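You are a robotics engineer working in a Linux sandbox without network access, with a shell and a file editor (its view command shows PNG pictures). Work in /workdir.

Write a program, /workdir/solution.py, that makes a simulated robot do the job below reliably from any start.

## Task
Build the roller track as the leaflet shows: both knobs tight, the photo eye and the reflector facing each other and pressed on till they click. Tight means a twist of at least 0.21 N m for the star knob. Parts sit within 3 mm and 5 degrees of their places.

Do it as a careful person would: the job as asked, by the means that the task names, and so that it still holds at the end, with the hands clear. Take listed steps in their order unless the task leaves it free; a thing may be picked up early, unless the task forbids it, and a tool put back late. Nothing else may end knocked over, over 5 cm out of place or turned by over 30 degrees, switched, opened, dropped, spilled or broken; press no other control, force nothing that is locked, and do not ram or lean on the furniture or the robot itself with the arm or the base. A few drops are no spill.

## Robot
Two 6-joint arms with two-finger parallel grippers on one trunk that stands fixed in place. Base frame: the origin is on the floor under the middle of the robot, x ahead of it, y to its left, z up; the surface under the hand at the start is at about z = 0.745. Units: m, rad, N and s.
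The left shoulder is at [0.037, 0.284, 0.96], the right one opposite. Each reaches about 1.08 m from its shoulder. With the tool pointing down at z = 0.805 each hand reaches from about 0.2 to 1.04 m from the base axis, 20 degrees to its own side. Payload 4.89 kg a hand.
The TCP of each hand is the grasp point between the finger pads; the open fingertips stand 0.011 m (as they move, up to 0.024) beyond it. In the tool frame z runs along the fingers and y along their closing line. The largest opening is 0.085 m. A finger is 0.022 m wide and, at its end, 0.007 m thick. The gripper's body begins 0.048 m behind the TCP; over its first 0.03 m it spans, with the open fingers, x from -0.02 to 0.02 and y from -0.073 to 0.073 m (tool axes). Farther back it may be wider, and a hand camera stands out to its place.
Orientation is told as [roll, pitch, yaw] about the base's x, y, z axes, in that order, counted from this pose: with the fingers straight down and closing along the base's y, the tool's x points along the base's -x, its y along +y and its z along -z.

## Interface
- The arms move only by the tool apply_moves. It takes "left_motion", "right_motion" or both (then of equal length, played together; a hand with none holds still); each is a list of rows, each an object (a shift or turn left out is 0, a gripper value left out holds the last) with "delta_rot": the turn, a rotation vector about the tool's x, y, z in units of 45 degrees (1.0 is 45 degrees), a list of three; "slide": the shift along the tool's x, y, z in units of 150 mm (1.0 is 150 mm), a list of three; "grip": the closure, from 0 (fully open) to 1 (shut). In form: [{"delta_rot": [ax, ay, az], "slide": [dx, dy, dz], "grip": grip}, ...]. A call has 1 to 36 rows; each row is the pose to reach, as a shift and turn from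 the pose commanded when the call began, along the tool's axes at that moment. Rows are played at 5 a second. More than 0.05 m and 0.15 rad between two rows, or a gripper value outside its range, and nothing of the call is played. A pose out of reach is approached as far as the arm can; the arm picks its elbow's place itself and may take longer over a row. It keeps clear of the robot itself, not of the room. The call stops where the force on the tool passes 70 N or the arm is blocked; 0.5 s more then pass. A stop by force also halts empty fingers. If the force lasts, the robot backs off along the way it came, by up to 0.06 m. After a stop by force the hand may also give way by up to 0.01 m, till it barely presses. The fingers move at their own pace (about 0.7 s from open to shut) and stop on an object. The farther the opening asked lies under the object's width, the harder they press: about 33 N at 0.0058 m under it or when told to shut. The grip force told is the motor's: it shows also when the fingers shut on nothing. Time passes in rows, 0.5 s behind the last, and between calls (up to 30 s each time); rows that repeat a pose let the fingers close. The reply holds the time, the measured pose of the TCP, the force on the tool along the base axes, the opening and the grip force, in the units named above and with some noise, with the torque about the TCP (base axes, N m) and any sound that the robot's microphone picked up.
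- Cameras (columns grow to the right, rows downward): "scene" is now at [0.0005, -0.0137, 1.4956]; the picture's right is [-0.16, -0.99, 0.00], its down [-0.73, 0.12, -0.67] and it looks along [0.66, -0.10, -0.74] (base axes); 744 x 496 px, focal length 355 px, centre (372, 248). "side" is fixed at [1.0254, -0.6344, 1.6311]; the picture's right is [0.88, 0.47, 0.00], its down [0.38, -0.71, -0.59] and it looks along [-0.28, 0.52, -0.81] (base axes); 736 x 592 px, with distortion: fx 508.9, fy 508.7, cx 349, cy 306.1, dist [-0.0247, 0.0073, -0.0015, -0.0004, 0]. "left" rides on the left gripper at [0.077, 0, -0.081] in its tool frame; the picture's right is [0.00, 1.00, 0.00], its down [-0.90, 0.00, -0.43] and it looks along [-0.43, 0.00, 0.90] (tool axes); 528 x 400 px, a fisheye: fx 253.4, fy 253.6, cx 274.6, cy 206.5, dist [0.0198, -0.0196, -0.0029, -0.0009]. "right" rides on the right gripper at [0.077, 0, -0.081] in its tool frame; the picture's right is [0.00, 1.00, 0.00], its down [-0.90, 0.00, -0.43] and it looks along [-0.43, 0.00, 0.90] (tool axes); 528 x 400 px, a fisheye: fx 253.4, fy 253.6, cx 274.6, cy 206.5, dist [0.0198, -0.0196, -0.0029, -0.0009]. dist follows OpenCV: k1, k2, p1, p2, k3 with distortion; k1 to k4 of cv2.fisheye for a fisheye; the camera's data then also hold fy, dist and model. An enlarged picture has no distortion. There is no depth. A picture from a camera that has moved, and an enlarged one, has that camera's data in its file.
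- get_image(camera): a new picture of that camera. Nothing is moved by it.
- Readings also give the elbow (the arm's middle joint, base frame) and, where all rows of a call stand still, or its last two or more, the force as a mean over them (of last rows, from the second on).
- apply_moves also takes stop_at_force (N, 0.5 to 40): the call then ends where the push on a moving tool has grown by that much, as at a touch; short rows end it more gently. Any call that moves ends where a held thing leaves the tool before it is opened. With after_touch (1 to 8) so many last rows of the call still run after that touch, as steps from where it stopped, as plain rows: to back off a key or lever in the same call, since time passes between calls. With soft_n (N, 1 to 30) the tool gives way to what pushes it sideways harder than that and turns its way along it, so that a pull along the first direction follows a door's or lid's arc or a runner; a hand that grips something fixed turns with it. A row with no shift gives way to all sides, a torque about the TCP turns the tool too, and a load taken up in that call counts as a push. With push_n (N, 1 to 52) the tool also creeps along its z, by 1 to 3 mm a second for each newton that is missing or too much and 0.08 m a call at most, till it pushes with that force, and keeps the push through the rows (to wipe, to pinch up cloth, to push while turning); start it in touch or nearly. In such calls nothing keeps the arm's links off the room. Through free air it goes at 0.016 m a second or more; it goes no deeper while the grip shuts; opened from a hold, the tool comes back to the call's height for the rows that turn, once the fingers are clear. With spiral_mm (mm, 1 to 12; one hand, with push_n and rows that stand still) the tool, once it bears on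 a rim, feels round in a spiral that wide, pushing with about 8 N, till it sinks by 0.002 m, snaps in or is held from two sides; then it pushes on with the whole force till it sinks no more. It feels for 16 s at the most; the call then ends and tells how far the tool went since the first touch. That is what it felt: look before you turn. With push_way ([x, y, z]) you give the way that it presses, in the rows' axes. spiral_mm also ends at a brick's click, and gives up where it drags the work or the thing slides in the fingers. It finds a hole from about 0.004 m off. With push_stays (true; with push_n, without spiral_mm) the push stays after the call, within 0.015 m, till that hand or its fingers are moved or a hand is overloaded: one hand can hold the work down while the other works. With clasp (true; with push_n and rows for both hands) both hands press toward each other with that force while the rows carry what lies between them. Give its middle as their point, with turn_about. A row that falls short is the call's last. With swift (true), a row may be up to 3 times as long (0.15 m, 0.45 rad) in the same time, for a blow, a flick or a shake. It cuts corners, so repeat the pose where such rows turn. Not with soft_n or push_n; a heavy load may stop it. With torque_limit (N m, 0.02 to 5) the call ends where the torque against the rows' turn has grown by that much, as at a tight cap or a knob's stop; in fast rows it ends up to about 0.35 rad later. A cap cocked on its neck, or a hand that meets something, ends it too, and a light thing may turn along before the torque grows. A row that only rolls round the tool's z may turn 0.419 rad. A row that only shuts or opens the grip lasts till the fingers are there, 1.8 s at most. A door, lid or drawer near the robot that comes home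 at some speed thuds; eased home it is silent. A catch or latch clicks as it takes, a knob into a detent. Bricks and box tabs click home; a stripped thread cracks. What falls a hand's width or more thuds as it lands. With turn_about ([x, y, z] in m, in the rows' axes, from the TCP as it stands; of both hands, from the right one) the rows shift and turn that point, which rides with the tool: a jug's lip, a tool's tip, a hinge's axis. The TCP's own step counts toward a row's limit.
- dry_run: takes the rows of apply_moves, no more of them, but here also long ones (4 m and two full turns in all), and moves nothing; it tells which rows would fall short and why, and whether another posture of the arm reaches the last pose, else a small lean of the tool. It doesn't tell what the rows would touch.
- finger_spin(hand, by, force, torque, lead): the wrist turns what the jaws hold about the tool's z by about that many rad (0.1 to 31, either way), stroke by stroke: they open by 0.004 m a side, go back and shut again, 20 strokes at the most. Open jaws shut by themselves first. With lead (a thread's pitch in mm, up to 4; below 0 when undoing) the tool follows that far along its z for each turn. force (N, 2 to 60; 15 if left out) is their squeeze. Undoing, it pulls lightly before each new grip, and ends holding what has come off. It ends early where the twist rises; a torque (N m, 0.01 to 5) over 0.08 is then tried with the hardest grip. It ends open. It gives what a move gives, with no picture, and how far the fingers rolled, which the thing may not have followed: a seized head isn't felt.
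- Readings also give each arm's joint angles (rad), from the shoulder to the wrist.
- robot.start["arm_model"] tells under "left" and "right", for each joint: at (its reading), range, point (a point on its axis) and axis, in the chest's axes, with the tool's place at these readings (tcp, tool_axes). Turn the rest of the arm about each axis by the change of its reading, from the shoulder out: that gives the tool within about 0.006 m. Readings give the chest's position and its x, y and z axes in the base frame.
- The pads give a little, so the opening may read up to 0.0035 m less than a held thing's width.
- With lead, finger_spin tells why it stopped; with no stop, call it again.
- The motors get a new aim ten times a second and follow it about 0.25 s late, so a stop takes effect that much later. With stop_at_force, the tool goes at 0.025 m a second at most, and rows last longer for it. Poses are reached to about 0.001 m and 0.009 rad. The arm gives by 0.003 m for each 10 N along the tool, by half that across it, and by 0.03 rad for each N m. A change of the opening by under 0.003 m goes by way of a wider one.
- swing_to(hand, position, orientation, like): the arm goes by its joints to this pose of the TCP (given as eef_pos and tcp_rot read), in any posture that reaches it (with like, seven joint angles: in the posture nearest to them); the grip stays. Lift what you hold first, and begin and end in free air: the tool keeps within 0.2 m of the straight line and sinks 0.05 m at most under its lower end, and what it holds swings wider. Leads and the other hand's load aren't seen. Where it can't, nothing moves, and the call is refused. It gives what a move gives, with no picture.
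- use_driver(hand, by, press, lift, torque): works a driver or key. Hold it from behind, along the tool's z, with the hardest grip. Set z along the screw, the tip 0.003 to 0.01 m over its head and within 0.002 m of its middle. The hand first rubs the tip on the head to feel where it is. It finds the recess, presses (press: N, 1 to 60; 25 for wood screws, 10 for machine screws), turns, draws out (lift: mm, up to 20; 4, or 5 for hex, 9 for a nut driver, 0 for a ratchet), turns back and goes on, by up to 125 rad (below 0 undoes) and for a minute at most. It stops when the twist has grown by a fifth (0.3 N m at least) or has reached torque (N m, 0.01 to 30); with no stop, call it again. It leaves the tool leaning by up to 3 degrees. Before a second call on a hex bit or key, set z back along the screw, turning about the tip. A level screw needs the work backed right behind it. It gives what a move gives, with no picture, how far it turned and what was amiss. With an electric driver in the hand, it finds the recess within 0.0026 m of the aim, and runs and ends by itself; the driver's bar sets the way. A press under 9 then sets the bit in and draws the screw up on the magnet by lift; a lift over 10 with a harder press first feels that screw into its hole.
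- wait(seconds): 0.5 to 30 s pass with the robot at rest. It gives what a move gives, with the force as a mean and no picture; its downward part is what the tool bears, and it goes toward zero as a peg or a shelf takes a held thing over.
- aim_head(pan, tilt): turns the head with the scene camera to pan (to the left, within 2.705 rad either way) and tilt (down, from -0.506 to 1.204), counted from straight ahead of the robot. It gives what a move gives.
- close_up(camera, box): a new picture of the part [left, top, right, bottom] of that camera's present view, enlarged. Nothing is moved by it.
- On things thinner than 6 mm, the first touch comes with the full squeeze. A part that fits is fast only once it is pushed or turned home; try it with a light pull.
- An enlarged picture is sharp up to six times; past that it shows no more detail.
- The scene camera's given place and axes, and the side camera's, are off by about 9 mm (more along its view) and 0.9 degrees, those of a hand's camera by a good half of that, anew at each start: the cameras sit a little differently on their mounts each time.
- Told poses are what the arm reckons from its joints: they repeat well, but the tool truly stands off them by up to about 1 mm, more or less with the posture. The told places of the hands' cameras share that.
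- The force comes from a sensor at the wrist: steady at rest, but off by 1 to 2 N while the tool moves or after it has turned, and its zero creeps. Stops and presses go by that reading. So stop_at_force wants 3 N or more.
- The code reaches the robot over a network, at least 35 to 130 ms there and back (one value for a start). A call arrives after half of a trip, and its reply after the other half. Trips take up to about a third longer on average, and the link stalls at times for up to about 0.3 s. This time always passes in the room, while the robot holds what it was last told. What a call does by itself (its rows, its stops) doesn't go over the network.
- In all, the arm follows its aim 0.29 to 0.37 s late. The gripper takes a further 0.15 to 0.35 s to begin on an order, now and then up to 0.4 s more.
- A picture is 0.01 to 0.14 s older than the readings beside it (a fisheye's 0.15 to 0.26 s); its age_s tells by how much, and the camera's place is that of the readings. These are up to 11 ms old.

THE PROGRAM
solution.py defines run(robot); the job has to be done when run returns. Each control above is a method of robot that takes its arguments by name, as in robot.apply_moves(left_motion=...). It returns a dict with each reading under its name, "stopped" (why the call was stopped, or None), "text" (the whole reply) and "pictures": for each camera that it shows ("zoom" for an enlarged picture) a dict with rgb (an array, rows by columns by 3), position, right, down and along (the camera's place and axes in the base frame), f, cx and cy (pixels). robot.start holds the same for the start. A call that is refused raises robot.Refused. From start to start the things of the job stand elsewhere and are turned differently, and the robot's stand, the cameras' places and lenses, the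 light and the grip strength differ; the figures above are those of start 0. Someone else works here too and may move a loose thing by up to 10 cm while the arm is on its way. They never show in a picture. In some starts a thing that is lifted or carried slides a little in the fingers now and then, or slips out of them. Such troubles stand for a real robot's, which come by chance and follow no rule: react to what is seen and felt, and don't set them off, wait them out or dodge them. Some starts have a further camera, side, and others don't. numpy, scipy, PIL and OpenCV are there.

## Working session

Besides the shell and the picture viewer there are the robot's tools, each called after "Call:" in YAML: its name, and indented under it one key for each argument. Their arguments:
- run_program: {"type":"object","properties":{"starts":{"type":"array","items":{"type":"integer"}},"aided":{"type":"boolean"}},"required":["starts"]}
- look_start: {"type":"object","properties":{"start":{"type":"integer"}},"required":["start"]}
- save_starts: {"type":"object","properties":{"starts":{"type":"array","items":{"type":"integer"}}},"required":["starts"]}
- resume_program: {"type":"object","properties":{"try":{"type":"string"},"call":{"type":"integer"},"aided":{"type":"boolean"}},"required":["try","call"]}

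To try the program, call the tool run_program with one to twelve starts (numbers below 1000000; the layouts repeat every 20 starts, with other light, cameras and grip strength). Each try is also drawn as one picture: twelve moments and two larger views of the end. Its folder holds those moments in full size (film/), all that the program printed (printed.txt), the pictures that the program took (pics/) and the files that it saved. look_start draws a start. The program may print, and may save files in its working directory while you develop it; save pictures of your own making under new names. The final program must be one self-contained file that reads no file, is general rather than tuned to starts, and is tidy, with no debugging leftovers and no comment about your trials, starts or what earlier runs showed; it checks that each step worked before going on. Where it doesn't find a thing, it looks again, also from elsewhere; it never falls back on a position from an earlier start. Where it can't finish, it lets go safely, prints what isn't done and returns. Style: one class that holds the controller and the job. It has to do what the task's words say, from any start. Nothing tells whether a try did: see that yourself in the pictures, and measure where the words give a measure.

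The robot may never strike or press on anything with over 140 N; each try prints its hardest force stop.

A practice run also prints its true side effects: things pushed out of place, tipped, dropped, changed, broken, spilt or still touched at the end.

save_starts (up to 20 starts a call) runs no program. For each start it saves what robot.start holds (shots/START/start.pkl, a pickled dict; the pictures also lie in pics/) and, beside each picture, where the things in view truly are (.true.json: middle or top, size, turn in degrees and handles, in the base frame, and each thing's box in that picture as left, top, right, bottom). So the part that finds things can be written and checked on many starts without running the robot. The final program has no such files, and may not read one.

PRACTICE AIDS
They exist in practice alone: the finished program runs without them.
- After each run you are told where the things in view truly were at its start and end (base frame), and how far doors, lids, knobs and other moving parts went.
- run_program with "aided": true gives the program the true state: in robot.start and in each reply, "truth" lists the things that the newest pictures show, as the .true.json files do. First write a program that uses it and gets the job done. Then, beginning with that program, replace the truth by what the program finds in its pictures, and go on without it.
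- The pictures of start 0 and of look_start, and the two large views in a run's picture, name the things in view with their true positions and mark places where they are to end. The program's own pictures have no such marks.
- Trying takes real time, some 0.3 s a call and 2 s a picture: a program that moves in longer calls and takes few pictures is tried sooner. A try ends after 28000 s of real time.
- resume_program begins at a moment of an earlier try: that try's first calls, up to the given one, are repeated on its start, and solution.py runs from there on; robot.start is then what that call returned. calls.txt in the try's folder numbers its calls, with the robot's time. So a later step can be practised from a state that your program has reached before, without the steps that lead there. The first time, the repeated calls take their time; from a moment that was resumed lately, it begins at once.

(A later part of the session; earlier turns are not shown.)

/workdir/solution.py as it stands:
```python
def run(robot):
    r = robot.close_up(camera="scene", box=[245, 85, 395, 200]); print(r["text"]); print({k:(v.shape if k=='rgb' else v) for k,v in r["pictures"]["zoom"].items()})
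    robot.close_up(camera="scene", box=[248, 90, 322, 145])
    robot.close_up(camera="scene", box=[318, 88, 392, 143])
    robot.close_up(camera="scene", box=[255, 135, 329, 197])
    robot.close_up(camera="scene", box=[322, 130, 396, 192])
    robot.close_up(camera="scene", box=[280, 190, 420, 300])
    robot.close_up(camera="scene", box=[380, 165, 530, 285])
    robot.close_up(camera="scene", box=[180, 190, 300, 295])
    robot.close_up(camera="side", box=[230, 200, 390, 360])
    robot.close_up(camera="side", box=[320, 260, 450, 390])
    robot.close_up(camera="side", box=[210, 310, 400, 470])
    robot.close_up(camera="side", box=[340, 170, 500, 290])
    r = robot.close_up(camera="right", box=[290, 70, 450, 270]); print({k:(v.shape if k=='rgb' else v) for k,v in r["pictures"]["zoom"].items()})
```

View /tmp/m0.png

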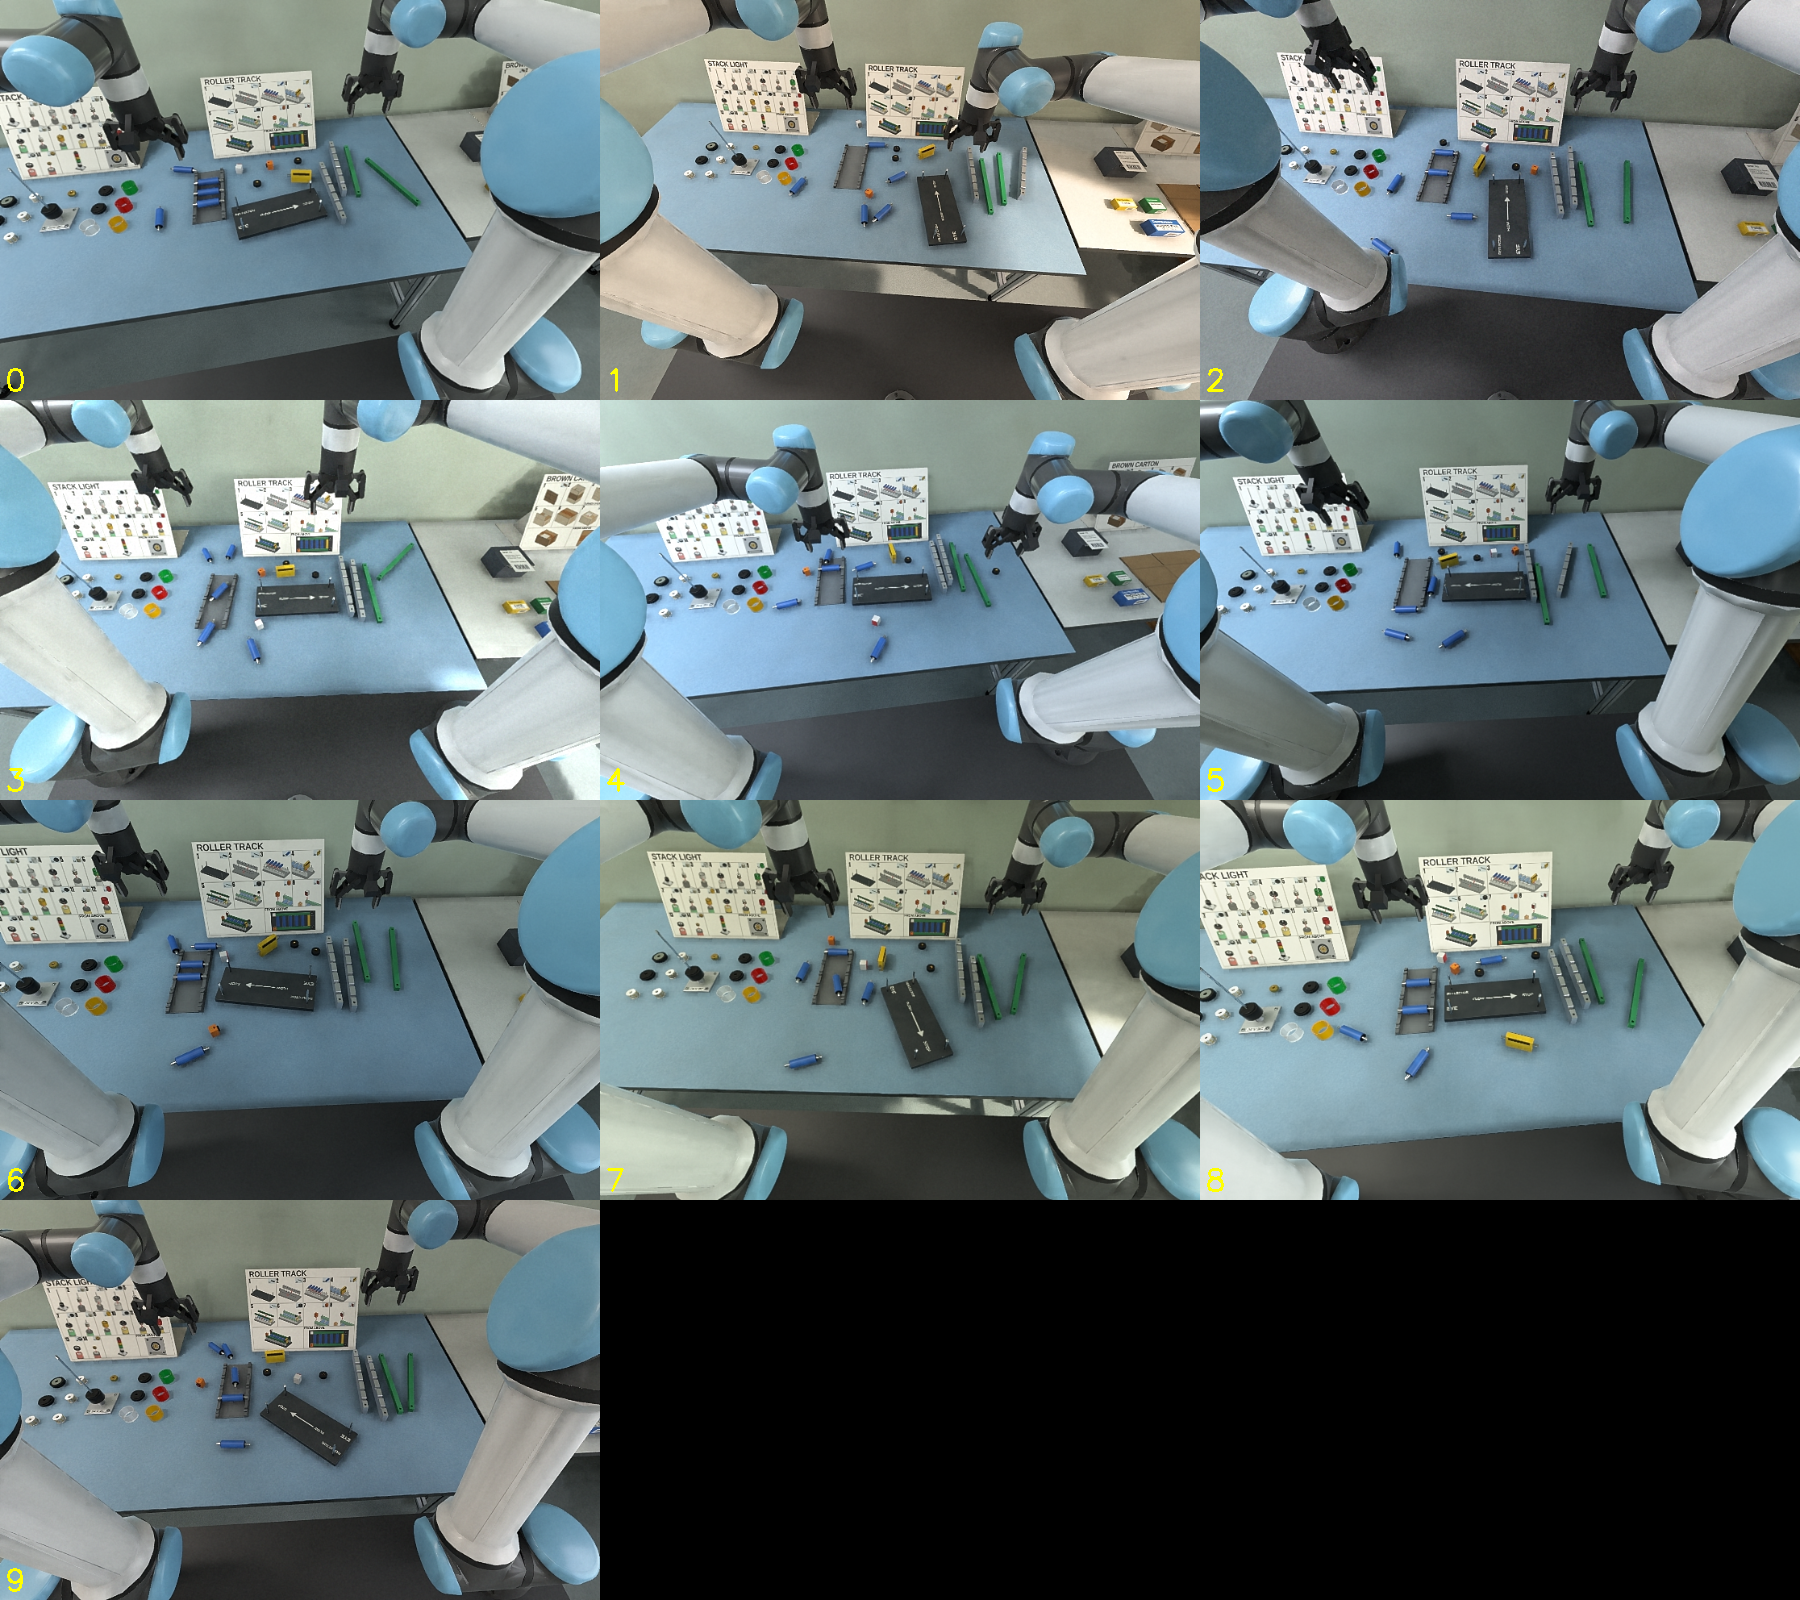

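View /tmp/m1.png

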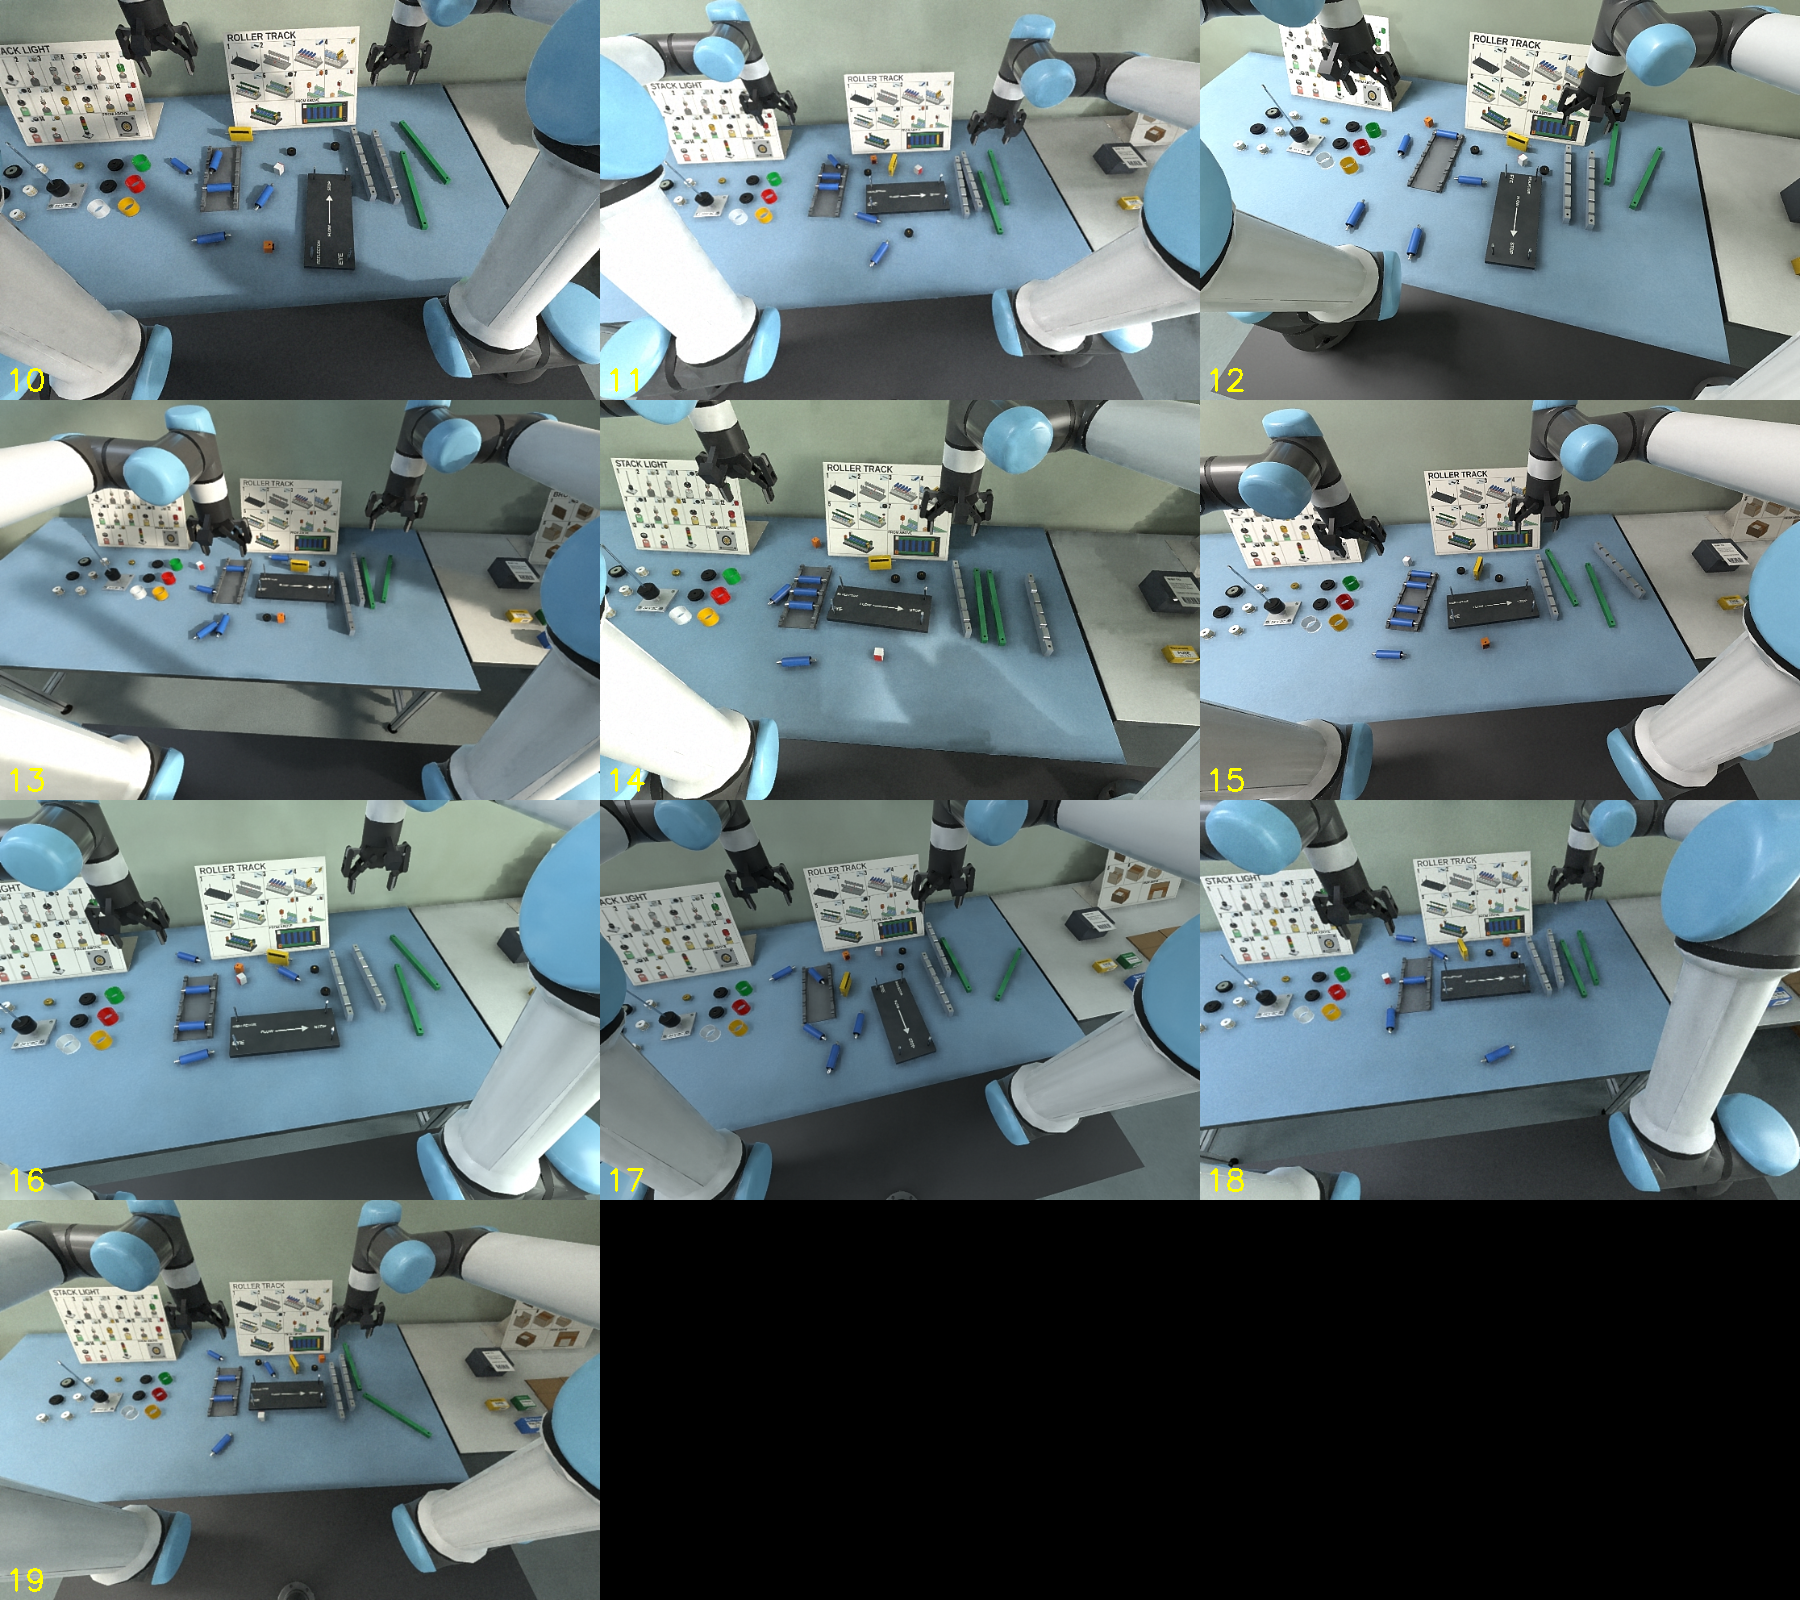

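```bash
mkdir -p /workdir/dev && cd /workdir && cat > dev/base.py <<'EOF'
import numpy as np, cv2, pickle, time
from scipy.spatial.transform import Rotation as Rot
R0=np.diag([-1.,1,-1])
def rot(yaw=0,pitch=0,roll=0): return Rot.from_euler('xyz',[roll,pitch,yaw]).as_matrix()@R0
class B:
    def __init__(s,robot):
        s.r=robot; s.last=robot.start; s.log=[]
    def pose(s,h):
        return np.array(s.last[h+'_eef_pos']), Rot.from_euler('xyz',s.last[h+'_tcp_rot']).as_matrix()@R0
    def move(s,h,p=None,R=None,grip=None,step=0.04,hold=0,**kw):
        p0,Ra=s.pose(h)
        p=p0 if p is None else np.array(p,float); R=Ra if R is None else R
        d=Ra.T@(p-p0); w=Rot.from_matrix(Ra.T@R).as_rotvec()
        n=int(max(1,np.ceil(np.linalg.norm(d)/step),np.ceil(np.linalg.norm(w)/0.14)))
        rows=[{'slide':(d*k/n/0.15).tolist(),'delta_rot':(w*k/n/(np.pi/4)).tolist()} for k in list(range(1,n+1))+[n]*hold]
        if grip is not None:
            for r in rows: r['grip']=grip
        s.last=s.r.apply_moves(**{h+'_motion':rows},**kw)
        p1,R1=s.pose(h)
        print('move',h,'n',n,'t',s.last['time_s'],'err',np.round((p1-p)*1000,1),np.round(Rot.from_matrix(R1@R.T).as_rotvec()*1000,1),'F',s.last[h+'_force'],'open',s.last[h+'_opening'],s.last['stopped'],list(s.last.get('pictures',{})))
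        return s.last
    def zoom(s,cam,box,tag=''):
        r=s.r.close_up(camera=cam,box=box); s.log.append((tag,cam,box,r)); return r
    def pic(s,cam,tag=''):
        r=s.r.get_image(camera=cam); s.log.append((tag,cam,None,r)); return r
    def save(s): pickle.dump(s.log,open('log.pkl','wb'))
EOF
cat dev/base.py > solution.py; cat >> solution.py <<'EOF'
def run(robot):
    b=B(robot)
    print(robot.start['truth'][0])
    r=b.move('left',[0.5,0.45,1.1],rot(),grip=0.5); print(r['text']); print(r.keys())
    b.move('right',[0.64,-0.05,1.0],rot())
    b.move('right',[0.64,-0.05,1.0],rot())
    r=b.pic('right'); print(r.keys(), r['text'])
    r=b.zoom('right',[140,10,410,280]); print(r.keys(), r['text'])
    for yaw in (0.7,1.4,2.1,-0.7,-1.4):
        b.move('right',[0.61,-0.05,0.98],rot(yaw*0.5) )
        b.move('right',[0.61,-0.05,0.98],rot(yaw))
        b.zoom('right',[120,10,430,320],'bed')
        b.move('right',[0.61,-0.05,0.98],rot(yaw))
    b.move('right',[0.61,-0.05,0.98],rot(0))
    for g in (0,0.25,0.5,0.7,0.8,1.0):
        b.move('right',grip=g)
        b.pic('right','grip')
    b.zoom('right',[225,230,325,330],'grip')
    b.zoom('scene',[300,60,440,200],'grip')
    b.save()
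EOF
```

```text
(no output)
```

Call:
run_program:
  starts: [0]
  aided: true

```text
start 0: the program ran to its end; ended at 39 s after 40 calls; force stops 0; side effects: none; picture: runs/003_start0/film.png
truly, at the start (base frame, m): track bed middle [0.609, -0.052, 0.788], turned -80.0 degrees; side frame middle [0.672, -0.247, 0.762], turned 3.0 degrees; guide rail middle [0.779, -0.355, 0.754], turned -6.0 degrees; side frame middle [0.793, -0.298, 0.762], turned -4.0 degrees; guide rail middle [0.699, -0.483, 0.754], turned -158.0 degrees; conveyor roller middle [0.644, 0.34, 0.757], turned -84.0 degrees; conveyor roller middle [0.683, 0.182, 0.763], turned 2.0 degrees; conveyor roller middle [0.735, 0.184, 0.763], turned 2.0 degrees; conveyor roller middle [0.787, 0.186, 0.763], turned 2.0 degrees; conveyor roller middle [0.875, 0.286, 0.757], turned 165.0 degrees; end stop middle [0.755, -0.151, 0.771], turned -10.0 degrees; star knob middle [0.757, 0.012, 0.753], turned 167.0 degrees; star knob middle [0.861, -0.156, 0.753], turned 152.0 degrees; photo eye middle [0.845, -0.041, 0.76], turned 4.0 degrees; reflector middle [0.843, 0.075, 0.76], turned 78.0 degrees; roller cradle middle [0.735, 0.184, 0.755], turned -88.0 degrees
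truly, at the end (base frame, m): track bed middle [0.609, -0.052, 0.788], turned -80.0 degrees; side frame middle [0.672, -0.247, 0.762], turned 3.0 degrees; guide rail middle [0.779, -0.355, 0.754], turned -6.0 degrees; side frame middle [0.793, -0.298, 0.762], turned -4.0 degrees; guide rail middle [0.699, -0.483, 0.754], turned -158.0 degrees; conveyor roller middle [0.644, 0.34, 0.757], turned -84.0 degrees; conveyor roller middle [0.683, 0.182, 0.763], turned 2.0 degrees; conveyor roller middle [0.735, 0.184, 0.763], turned 2.0 degrees; conveyor roller middle [0.787, 0.186, 0.763], turned 2.0 degrees; conveyor roller middle [0.875, 0.286, 0.757], turned 165.0 degrees; end stop middle [0.755, -0.151, 0.771], turned -10.0 degrees; star knob middle [0.757, 0.012, 0.753], turned 167.0 degrees; star knob middle [0.861, -0.156, 0.753], turned 152.0 degrees; photo eye middle [0.845, -0.041, 0.76], turned 4.0 degrees; reflector middle [0.843, 0.075, 0.76], turned 78.0 degrees; roller cradle middle [0.735, 0.184, 0.755], turned -88.0 degrees
right n 7 t 5.0 err [-0.4 -1.2  0.4] [0. 0. 0.] F [1.2, -0.2, -0.9] open 0.0851 None []
move right n 1 t 6.7 err [ 0.   0.6 -0.6] [0. 0. 0.] F [-0.1, 0.3, -0.5] open 0.0851 None []
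dict_keys(['stopped', 'text', 'taken', 'truth', 'pictures']) taken
dict_keys(['stopped', 'text', '1.34 times; it has an f, cx and cy of its own', 'truth', 'pictures']) 1.34 times; it has an f, cx and cy of its own
move right n 3 t 8.0 err [ 0.   0.1 -0.3] [ 2.6 -1.2  3. ] F [0.4, 0.4, -0.3] open 0.0851 None []
move right n 3 t 9.3 err [ 0.1  0.2 -0.3] [-4.2  0.4 -4. ] F [0.9, -0.1, -0.4] open 0.0851 None []
move right n 1 t 10.2 err [0.2 0.5 0.8] [ 3.5 -1.   3. ] F [0.3, 0.0, -0.9] open 0.0851 None []
move right n 1 t 11.0 err [-0.1 -0.8 -0.4] [-6.4 -0.1 -5. ] F [1.0, -0.3, -0.8] open 0.0851 None []
move right n 6 t 12.9 err [ 0.1 -0.1  0. ] [ 1.6 -2.3  5. ] F [2.2, -0.6, -1.4] open 0.0851 None []
move right n 1 t 13.8 err [ 0.1 -0.1  0. ] [ 1.6 -2.3  2. ] F [1.8, -0.6, -1.5] open 0.0851 None []
move right n 3 t 15.1 err [ 0.2 -0.1 -0.4] [ 4.2  3.3 -8. ] F [1.5, -0.8, -1.4] open 0.0851 None []
move right n 8 t 17.3 err [0.5 0.  0.4] [-0.8  5.3  5. ] F [2.2, -0.9, -2.2] open 0.0851 None []
move right n 1 t 18.2 err [-0.8  0.1  0.4] [-3.8 -3.4  3. ] F [2.1, -0.9, -2.0] open 0.0851 None []
move right n 18 t 22.5 err [ 0.1  0.7 -0.5] [ 0.7  1.9 -4. ] F [-0.1, 0.8, -0.1] open 0.0851 None []
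move right n 3 t 23.7 err [-0.4 -0.3  0.5] [1.3 1.5 0. ] F [0.1, 1.2, 0.4] open 0.0851 None []
move right n 1 t 24.6 err [ 0.9 -0.6 -0.6] [1.3 1.5 2. ] F [0.0, 0.9, 0.8] open 0.0851 None []
move right n 1 t 25.5 err [-0.3  0.5  0.8] [-1.4 -7.9  2. ] F [-0.4, 0.8, 0.5] open 0.0851 None []
move right n 6 t 27.4 err [-0.5  0.2 -0.8] [-2.3  1.6 -3. ] F [-1.1, 1.8, 1.5] open 0.0851 None []
move right n 1 t 28.3 err [0.8 0.2 0.4] [-2.  -0.3 -1. ] F [-1.4, 2.0, 0.9] open 0.0851 None []
move right n 11 t 31.1 err [-0.7  0.  -0.3] [0. 2. 0.] F [0.4, -0.4, -0.2] open 0.0851 None []
move right n 1 t 32.0 err [ 0.2 -0.1  0.3] [ 0. -0. -2.] F [0.1, -0.3, -0.8] open 0.0851 None []
move right n 1 t 33.3 err [0. 0. 0.] [-0.  0. -1.] F [-0.1, 0.1, -0.4] open 0.0644 None []
move right n 1 t 34.6 err [0. 0. 0.] [0. 0. 0.] F [0.0, 0.0, -0.6] open 0.0424 None []
move right n 1 t 35.9 err [0. 0. 0.] [0. 0. 0.] F [-0.1, -0.1, -0.4] open 0.0253 None []
move right n 1 t 37.2 err [0. 0. 0.] [0. 0. 0.] F [0.0, 0.4, -0.2] open 0.0173 None []
move right n 1 t 38.5 err [0. 0. 0.] [0. 0. 0.] F [0.6, 0.4, -0.2] open 0.0 None []
```

```bash
ls /workdir/runs /workdir/runs/003*/ /workdir/runs/003*/pics | head -100 | tr '\n' ' '
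```

```text
/workdir/runs: 002_start0 003_start0  /workdir/runs/003_start0/: calls.txt film film.png log.pkl pics printed.txt solution.py  /workdir/runs/003_start0/pics: 000_left.json 000_left.png 000_right.json 000_right.png 000_scene.json 000_scene.png 000_side.json 000_side.png 005_right.json 005_right.png 006_zoom.json 006_zoom.png 009_zoom.json 009_zoom.png 014_zoom.json 014_zoom.png 018_zoom.json 018_zoom.png 024_zoom.json 024_zoom.png 028_zoom.json 028_zoom.png 033_right.json 033_right.png 035_right.json 035_right.png 037_right.json 037_right.png 039_right.json 039_right.png 042_right.json 042_right.png 044_right.json 044_right.png 045_zoom.json 045_zoom.png 046_zoom.json 046_zoom.png 
```

```bash
cd /workdir && head -30 runs/003_start0/printed.txt | cut -c1-400; python3 - <<'EOF'
import cv2,numpy as np
p='/workdir/runs/003_start0/pics/'
a=[cv2.imread(p+f) for f in ['033_right.png','039_right.png','044_right.png']]
z=[cv2.imread(p+f) for f in ['006_zoom.png','014_zoom.png','045_zoom.png']]
cv2.imwrite('/tmp/a.png',np.vstack([np.hstack(a),np.hstack(z)]))
EOF
```

```text
{'name': 'track bed', 'centre': [0.609, -0.052, 0.788], 'size': [0.3, 0.13, 0.086], 'yaw': -80.0, 'tilt': 0, 'foot_top_z': [0.745, 0.831]}
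move left n 7 t 2.1 err [0.  0.4 0.6] [-5.  0.  0.] F [0.1, -0.7, -0.1] open 0.0424 None []
time_s: 2.1
left_eef_pos: [0.5, 0.4504, 1.1006]
left_tcp_rot: [-0.005, 0.0, 0.0]
left_force: [0.1, -0.7, -0.1]
left_wrist_torque: [0.08, 0.0, 0.0]
left_opening: 0.0424
left_grip_force: 0.1
left_joint angles: [-0.38, -0.166, 0.0, 1.829, 1.663, 1.566, -0.38]
left_elbow: [-0.002, 0.3879, 1.3789]
right_eef_pos: [0.6284, -0.3045, 1.1051]
right_tcp_rot: [0.002, 0.0, 0.0]
right_force: [0.7, 0.4, -1.1]
right_wrist_torque: [-0.06, 0.09, -0.01]
right_opening: 0.0851
right_grip_force: 0.0
right_joint angles: [-0.033, 0.175, 0.0, 1.478, 1.653, 1.569, -0.033]
right_elbow: [0.134, -0.415, 1.3789]
left joints allow a turn about the tool's z of: [2.618, -3.316]
chest position: [0.0001, -0.0002, 0.9601]
chest axes: [[1.0, 0.0001, 0.0], [-0.0001, 1.0, 0.0001], [0.0, -0.0001, 1.0]]
head pan, tilt: [-0.157, 0.834]
dict_keys(['stopped', 'text', 'time_s', 'left_eef_pos', 'left_tcp_rot', 'left_force', 'left_wrist_torque', 'left_opening', 'left_grip_force', 'left_joint angles', 'left_elbow', 'right_eef_pos', 'right_tcp_rot', 'right_force', 'right_wrist_torque', 'right_opening', 'right_grip_force', 'right_joint angles', 'right_elbow', "left joints allow a turn about the tool's z of", 'chest position', 'chest axe
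move right n 7 t 5.0 err [-0.4 -1.2  0.4] [0. 0. 0.] F [1.2, -0.2, -0.9] open 0.0851 None []
move right n 1 t 6.7 err [ 0.   0.6 -0.6] [0. 0. 0.] F [-0.1, 0.3, -0.5] open 0.0851 None []
dict_keys(['stopped', 'text', 'taken', 'truth', 'pictures']) taken
dict_keys(['stopped', 'text', '1.34 times; it has an f, cx and cy of its own', 'truth', 'pictures']) 1.34 times; it has an f, cx and cy of its own
move right n 3 t 8.0 err [ 0.   0.1 -0.3] [ 2.6 -1.2  3. ] F [0.4, 0.4, -0.3] open 0.0851 None []
move right n 3 t 9.3 err [ 0.1  0.2 -0.3] [-4.2  0.4 -4. ] F [0.9, -0.1, -0.4] open 0.0851 None []
```

View /tmp/a.png

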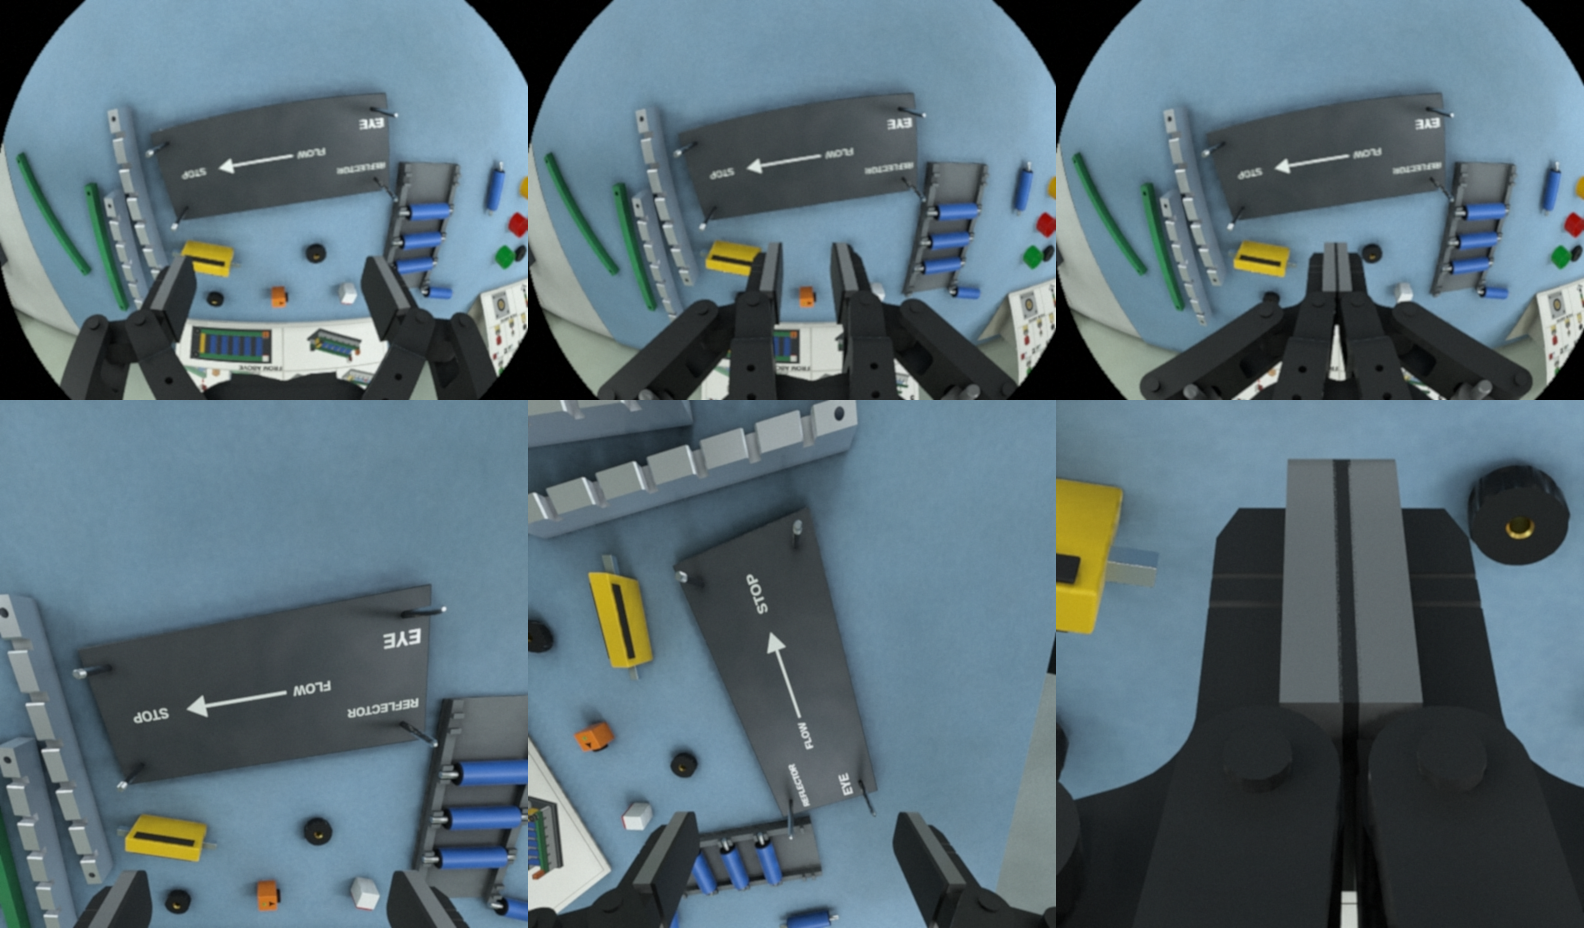

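View /workdir/runs/003_start0/pics/046_zoom.png

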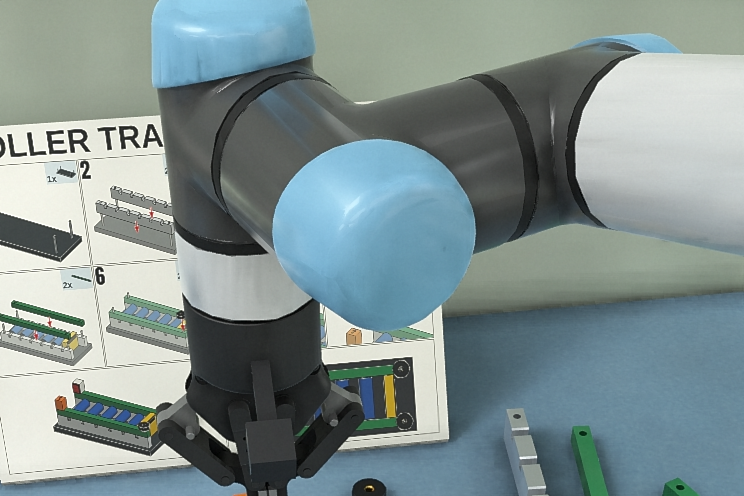

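```bash
cd /workdir && cat dev/base.py > solution.py; cat >> solution.py <<'EOF'
def run(robot):
    b=B(robot)
    h='right'
    b.move(h,[0.61,-0.15,0.98],rot(0.5))
    def show(tag,r):
        print(tag,r['time_s'],r[h+'_eef_pos'],r[h+'_tcp_rot'],r[h+'_joint angles'],r[h+'_force'])
    for i in range(3): show('wait',robot.wait(seconds=0.5))
    for i in range(3): show('zero',robot.apply_moves(right_motion=[{'slide':[0,0,0]}]))
    for i in range(8): show('yaw+1',robot.apply_moves(right_motion=[{'delta_rot':[0,0,-0.001/(np.pi/4)]}]))
    for i in range(8): show('yaw-1',robot.apply_moves(right_motion=[{'delta_rot':[0,0,0.001/(np.pi/4)]}]))
    for i in range(4): show('yaw+5',robot.apply_moves(right_motion=[{'delta_rot':[0,0,-0.005/(np.pi/4)]}]))
    for i in range(4): show('yaw-5',robot.apply_moves(right_motion=[{'delta_rot':[0,0,0.005/(np.pi/4)]}]))
    for i in range(6): show('x+.3',robot.apply_moves(right_motion=[{'slide':[-0.0003/.15,0,0]}]))
    for i in range(6): show('x-.3',robot.apply_moves(right_motion=[{'slide':[0.0003/.15,0,0]}]))
    for i in range(6): show('dn5',robot.apply_moves(right_motion=[{'slide':[0,0,0.005/.15]}]))
    for i in range(3): show('up5',robot.apply_moves(right_motion=[{'slide':[0,0,-0.005/.15]}]))
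    for i in range(3): show('zero5',robot.apply_moves(right_motion=[{'slide':[0,0,0]}]*5))
EOF
```

```text
(no output)
```

Call:
run_program:
  starts: [0]

```text
start 0: the program ran to its end; ended at 51 s after 55 calls; force stops 0; side effects: none; picture: runs/004_start0/film.png
truly, at the start (base frame, m): track bed middle [0.609, -0.052, 0.788], turned -80.0 degrees; side frame middle [0.672, -0.247, 0.762], turned 3.0 degrees; guide rail middle [0.779, -0.355, 0.754], turned -6.0 degrees; side frame middle [0.793, -0.298, 0.762], turned -4.0 degrees; guide rail middle [0.699, -0.483, 0.754], turned -158.0 degrees; conveyor roller middle [0.644, 0.34, 0.757], turned -84.0 degrees; conveyor roller middle [0.683, 0.182, 0.763], turned 2.0 degrees; conveyor roller middle [0.735, 0.184, 0.763], turned 2.0 degrees; conveyor roller middle [0.787, 0.186, 0.763], turned 2.0 degrees; conveyor roller middle [0.875, 0.286, 0.757], turned 165.0 degrees; end stop middle [0.755, -0.151, 0.771], turned -10.0 degrees; star knob middle [0.757, 0.012, 0.753], turned 167.0 degrees; star knob middle [0.861, -0.156, 0.753], turned 152.0 degrees; photo eye middle [0.845, -0.041, 0.76], turned 4.0 degrees; reflector middle [0.843, 0.075, 0.76], turned 78.0 degrees; roller cradle middle [0.735, 0.184, 0.755], turned -88.0 degrees
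truly, at the end (base frame, m): track bed middle [0.609, -0.052, 0.788], turned -80.0 degrees; side frame middle [0.672, -0.247, 0.762], turned 3.0 degrees; guide rail middle [0.779, -0.355, 0.754], turned -6.0 degrees; side frame middle [0.793, -0.298, 0.762], turned -4.0 degrees; guide rail middle [0.699, -0.483, 0.754], turned -158.0 degrees; conveyor roller middle [0.644, 0.34, 0.757], turned -84.0 degrees; conveyor roller middle [0.683, 0.182, 0.763], turned 2.0 degrees; conveyor roller middle [0.735, 0.184, 0.763], turned 2.0 degrees; conveyor roller middle [0.787, 0.186, 0.763], turned 2.0 degrees; conveyor roller middle [0.875, 0.286, 0.757], turned 165.0 degrees; end stop middle [0.755, -0.151, 0.771], turned -10.0 degrees; star knob middle [0.757, 0.012, 0.753], turned 167.0 degrees; star knob middle [0.861, -0.156, 0.753], turned 152.0 degrees; photo eye middle [0.845, -0.041, 0.76], turned 4.0 degrees; reflector middle [0.843, 0.075, 0.76], turned 78.0 degrees; roller cradle middle [0.735, 0.184, 0.755], turned -88.0 degrees
9, 0.0, 1.621, 1.939, 1.569, -0.271] [1.2, -0.3, -1.2]
x+.3 32.0 [0.6107, -0.1499, 0.98] [0.002, 0.002, 0.506] [0.236, 0.319, 0.0, 1.621, 1.939, 1.569, -0.271] [1.2, -0.3, -1.1]
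x+.3 32.8 [0.6121, -0.1489, 0.9799] [0.002, 0.002, 0.506] [0.236, 0.323, 0.0, 1.616, 1.937, 1.569, -0.269] [0.5, -0.3, -0.8]
x-.3 33.7 [0.612, -0.149, 0.9799] [0.002, 0.002, 0.506] [0.236, 0.323, 0.0, 1.616, 1.937, 1.569, -0.269] [0.8, -0.3, -1.1]
x-.3 34.5 [0.6107, -0.1498, 0.9796] [0.002, 0.0, 0.506] [0.236, 0.319, 0.0, 1.621, 1.939, 1.569, -0.271] [0.7, -0.4, -0.7]
x-.3 35.4 [0.6108, -0.1498, 0.9796] [0.002, 0.002, 0.506] [0.236, 0.319, 0.0, 1.621, 1.939, 1.569, -0.271] [1.1, -0.1, -0.7]
x-.3 36.4 [0.6108, -0.1498, 0.9797] [0.002, 0.002, 0.506] [0.236, 0.319, 0.0, 1.621, 1.939, 1.569, -0.271] [0.9, -0.1, -0.4]
x-.3 37.2 [0.6108, -0.1498, 0.9797] [0.002, 0.002, 0.506] [0.236, 0.319, 0.0, 1.621, 1.939, 1.569, -0.271] [0.8, -0.1, -0.5]
x-.3 38.1 [0.6098, -0.1496, 0.9796] [0.002, 0.002, 0.506] [0.236, 0.318, 0.0, 1.623, 1.939, 1.569, -0.271] [1.0, 0.3, -0.7]
dn5 38.9 [0.6099, -0.1496, 0.9757] [0.002, 0.002, 0.506] [0.236, 0.321, 0.0, 1.63, 1.95, 1.569, -0.271] [0.7, -0.2, -0.4]
dn5 39.8 [0.61, -0.1499, 0.9707] [0.002, 0.0, 0.498] [0.236, 0.326, 0.0, 1.637, 1.963, 1.569, -0.262] [0.9, 0.3, -0.8]
dn5 40.6 [0.6098, -0.1496, 0.9651] [0.002, 0.001, 0.498] [0.236, 0.33, 0.0, 1.646, 1.974, 1.569, -0.262] [0.7, 0.1, -0.8]
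dn5 41.5 [0.6098, -0.1496, 0.9601] [0.002, 0.0, 0.498] [0.236, 0.335, 0.0, 1.653, 1.988, 1.569, -0.262] [1.2, -0.4, -0.7]
dn5 42.4 [0.61, -0.1497, 0.9551] [0.002, 0.0, 0.498] [0.236, 0.34, 0.0, 1.66, 2.0, 1.569, -0.262] [0.7, -0.2, -0.7]
dn5 43.3 [0.61, -0.1496, 0.9498] [0.002, 0.001, 0.498] [0.236, 0.346, 0.0, 1.667, 2.012, 1.569, -0.262] [1.1, -0.4, -0.8]
up5 44.1 [0.6099, -0.1497, 0.9551] [0.002, 0.0, 0.498] [0.236, 0.34, 0.0, 1.662, 2.0, 1.569, -0.262] [0.8, -0.5, -0.6]
up5 45.0 [0.6098, -0.1495, 0.9603] [0.002, 0.0, 0.498] [0.236, 0.335, 0.0, 1.653, 1.988, 1.569, -0.262] [1.1, -0.3, -1.1]
up5 45.9 [0.6099, -0.1495, 0.9655] [0.002, 0.0, 0.498] [0.236, 0.33, 0.0, 1.646, 1.976, 1.569, -0.262] [1.0, -0.2, -0.7]
zero5 47.5 [0.6099, -0.1495, 0.9653] [0.002, 0.0, 0.498] [0.236, 0.33, 0.0, 1.646, 1.976, 1.569, -0.262] [1.1, 0.1, -0.9]
zero5 49.2 [0.6099, -0.1495, 0.9653] [0.002, 0.0, 0.498] [0.236, 0.33, 0.0, 1.646, 1.976, 1.569, -0.262] [1.2, 0.1, -0.8]
zero5 50.8 [0.6099, -0.1495, 0.9653] [0.002, 0.0, 0.498] [0.236, 0.33, 0.0, 1.646, 1.976, 1.569, -0.262] [1.1, -0.1, -0.7]
```

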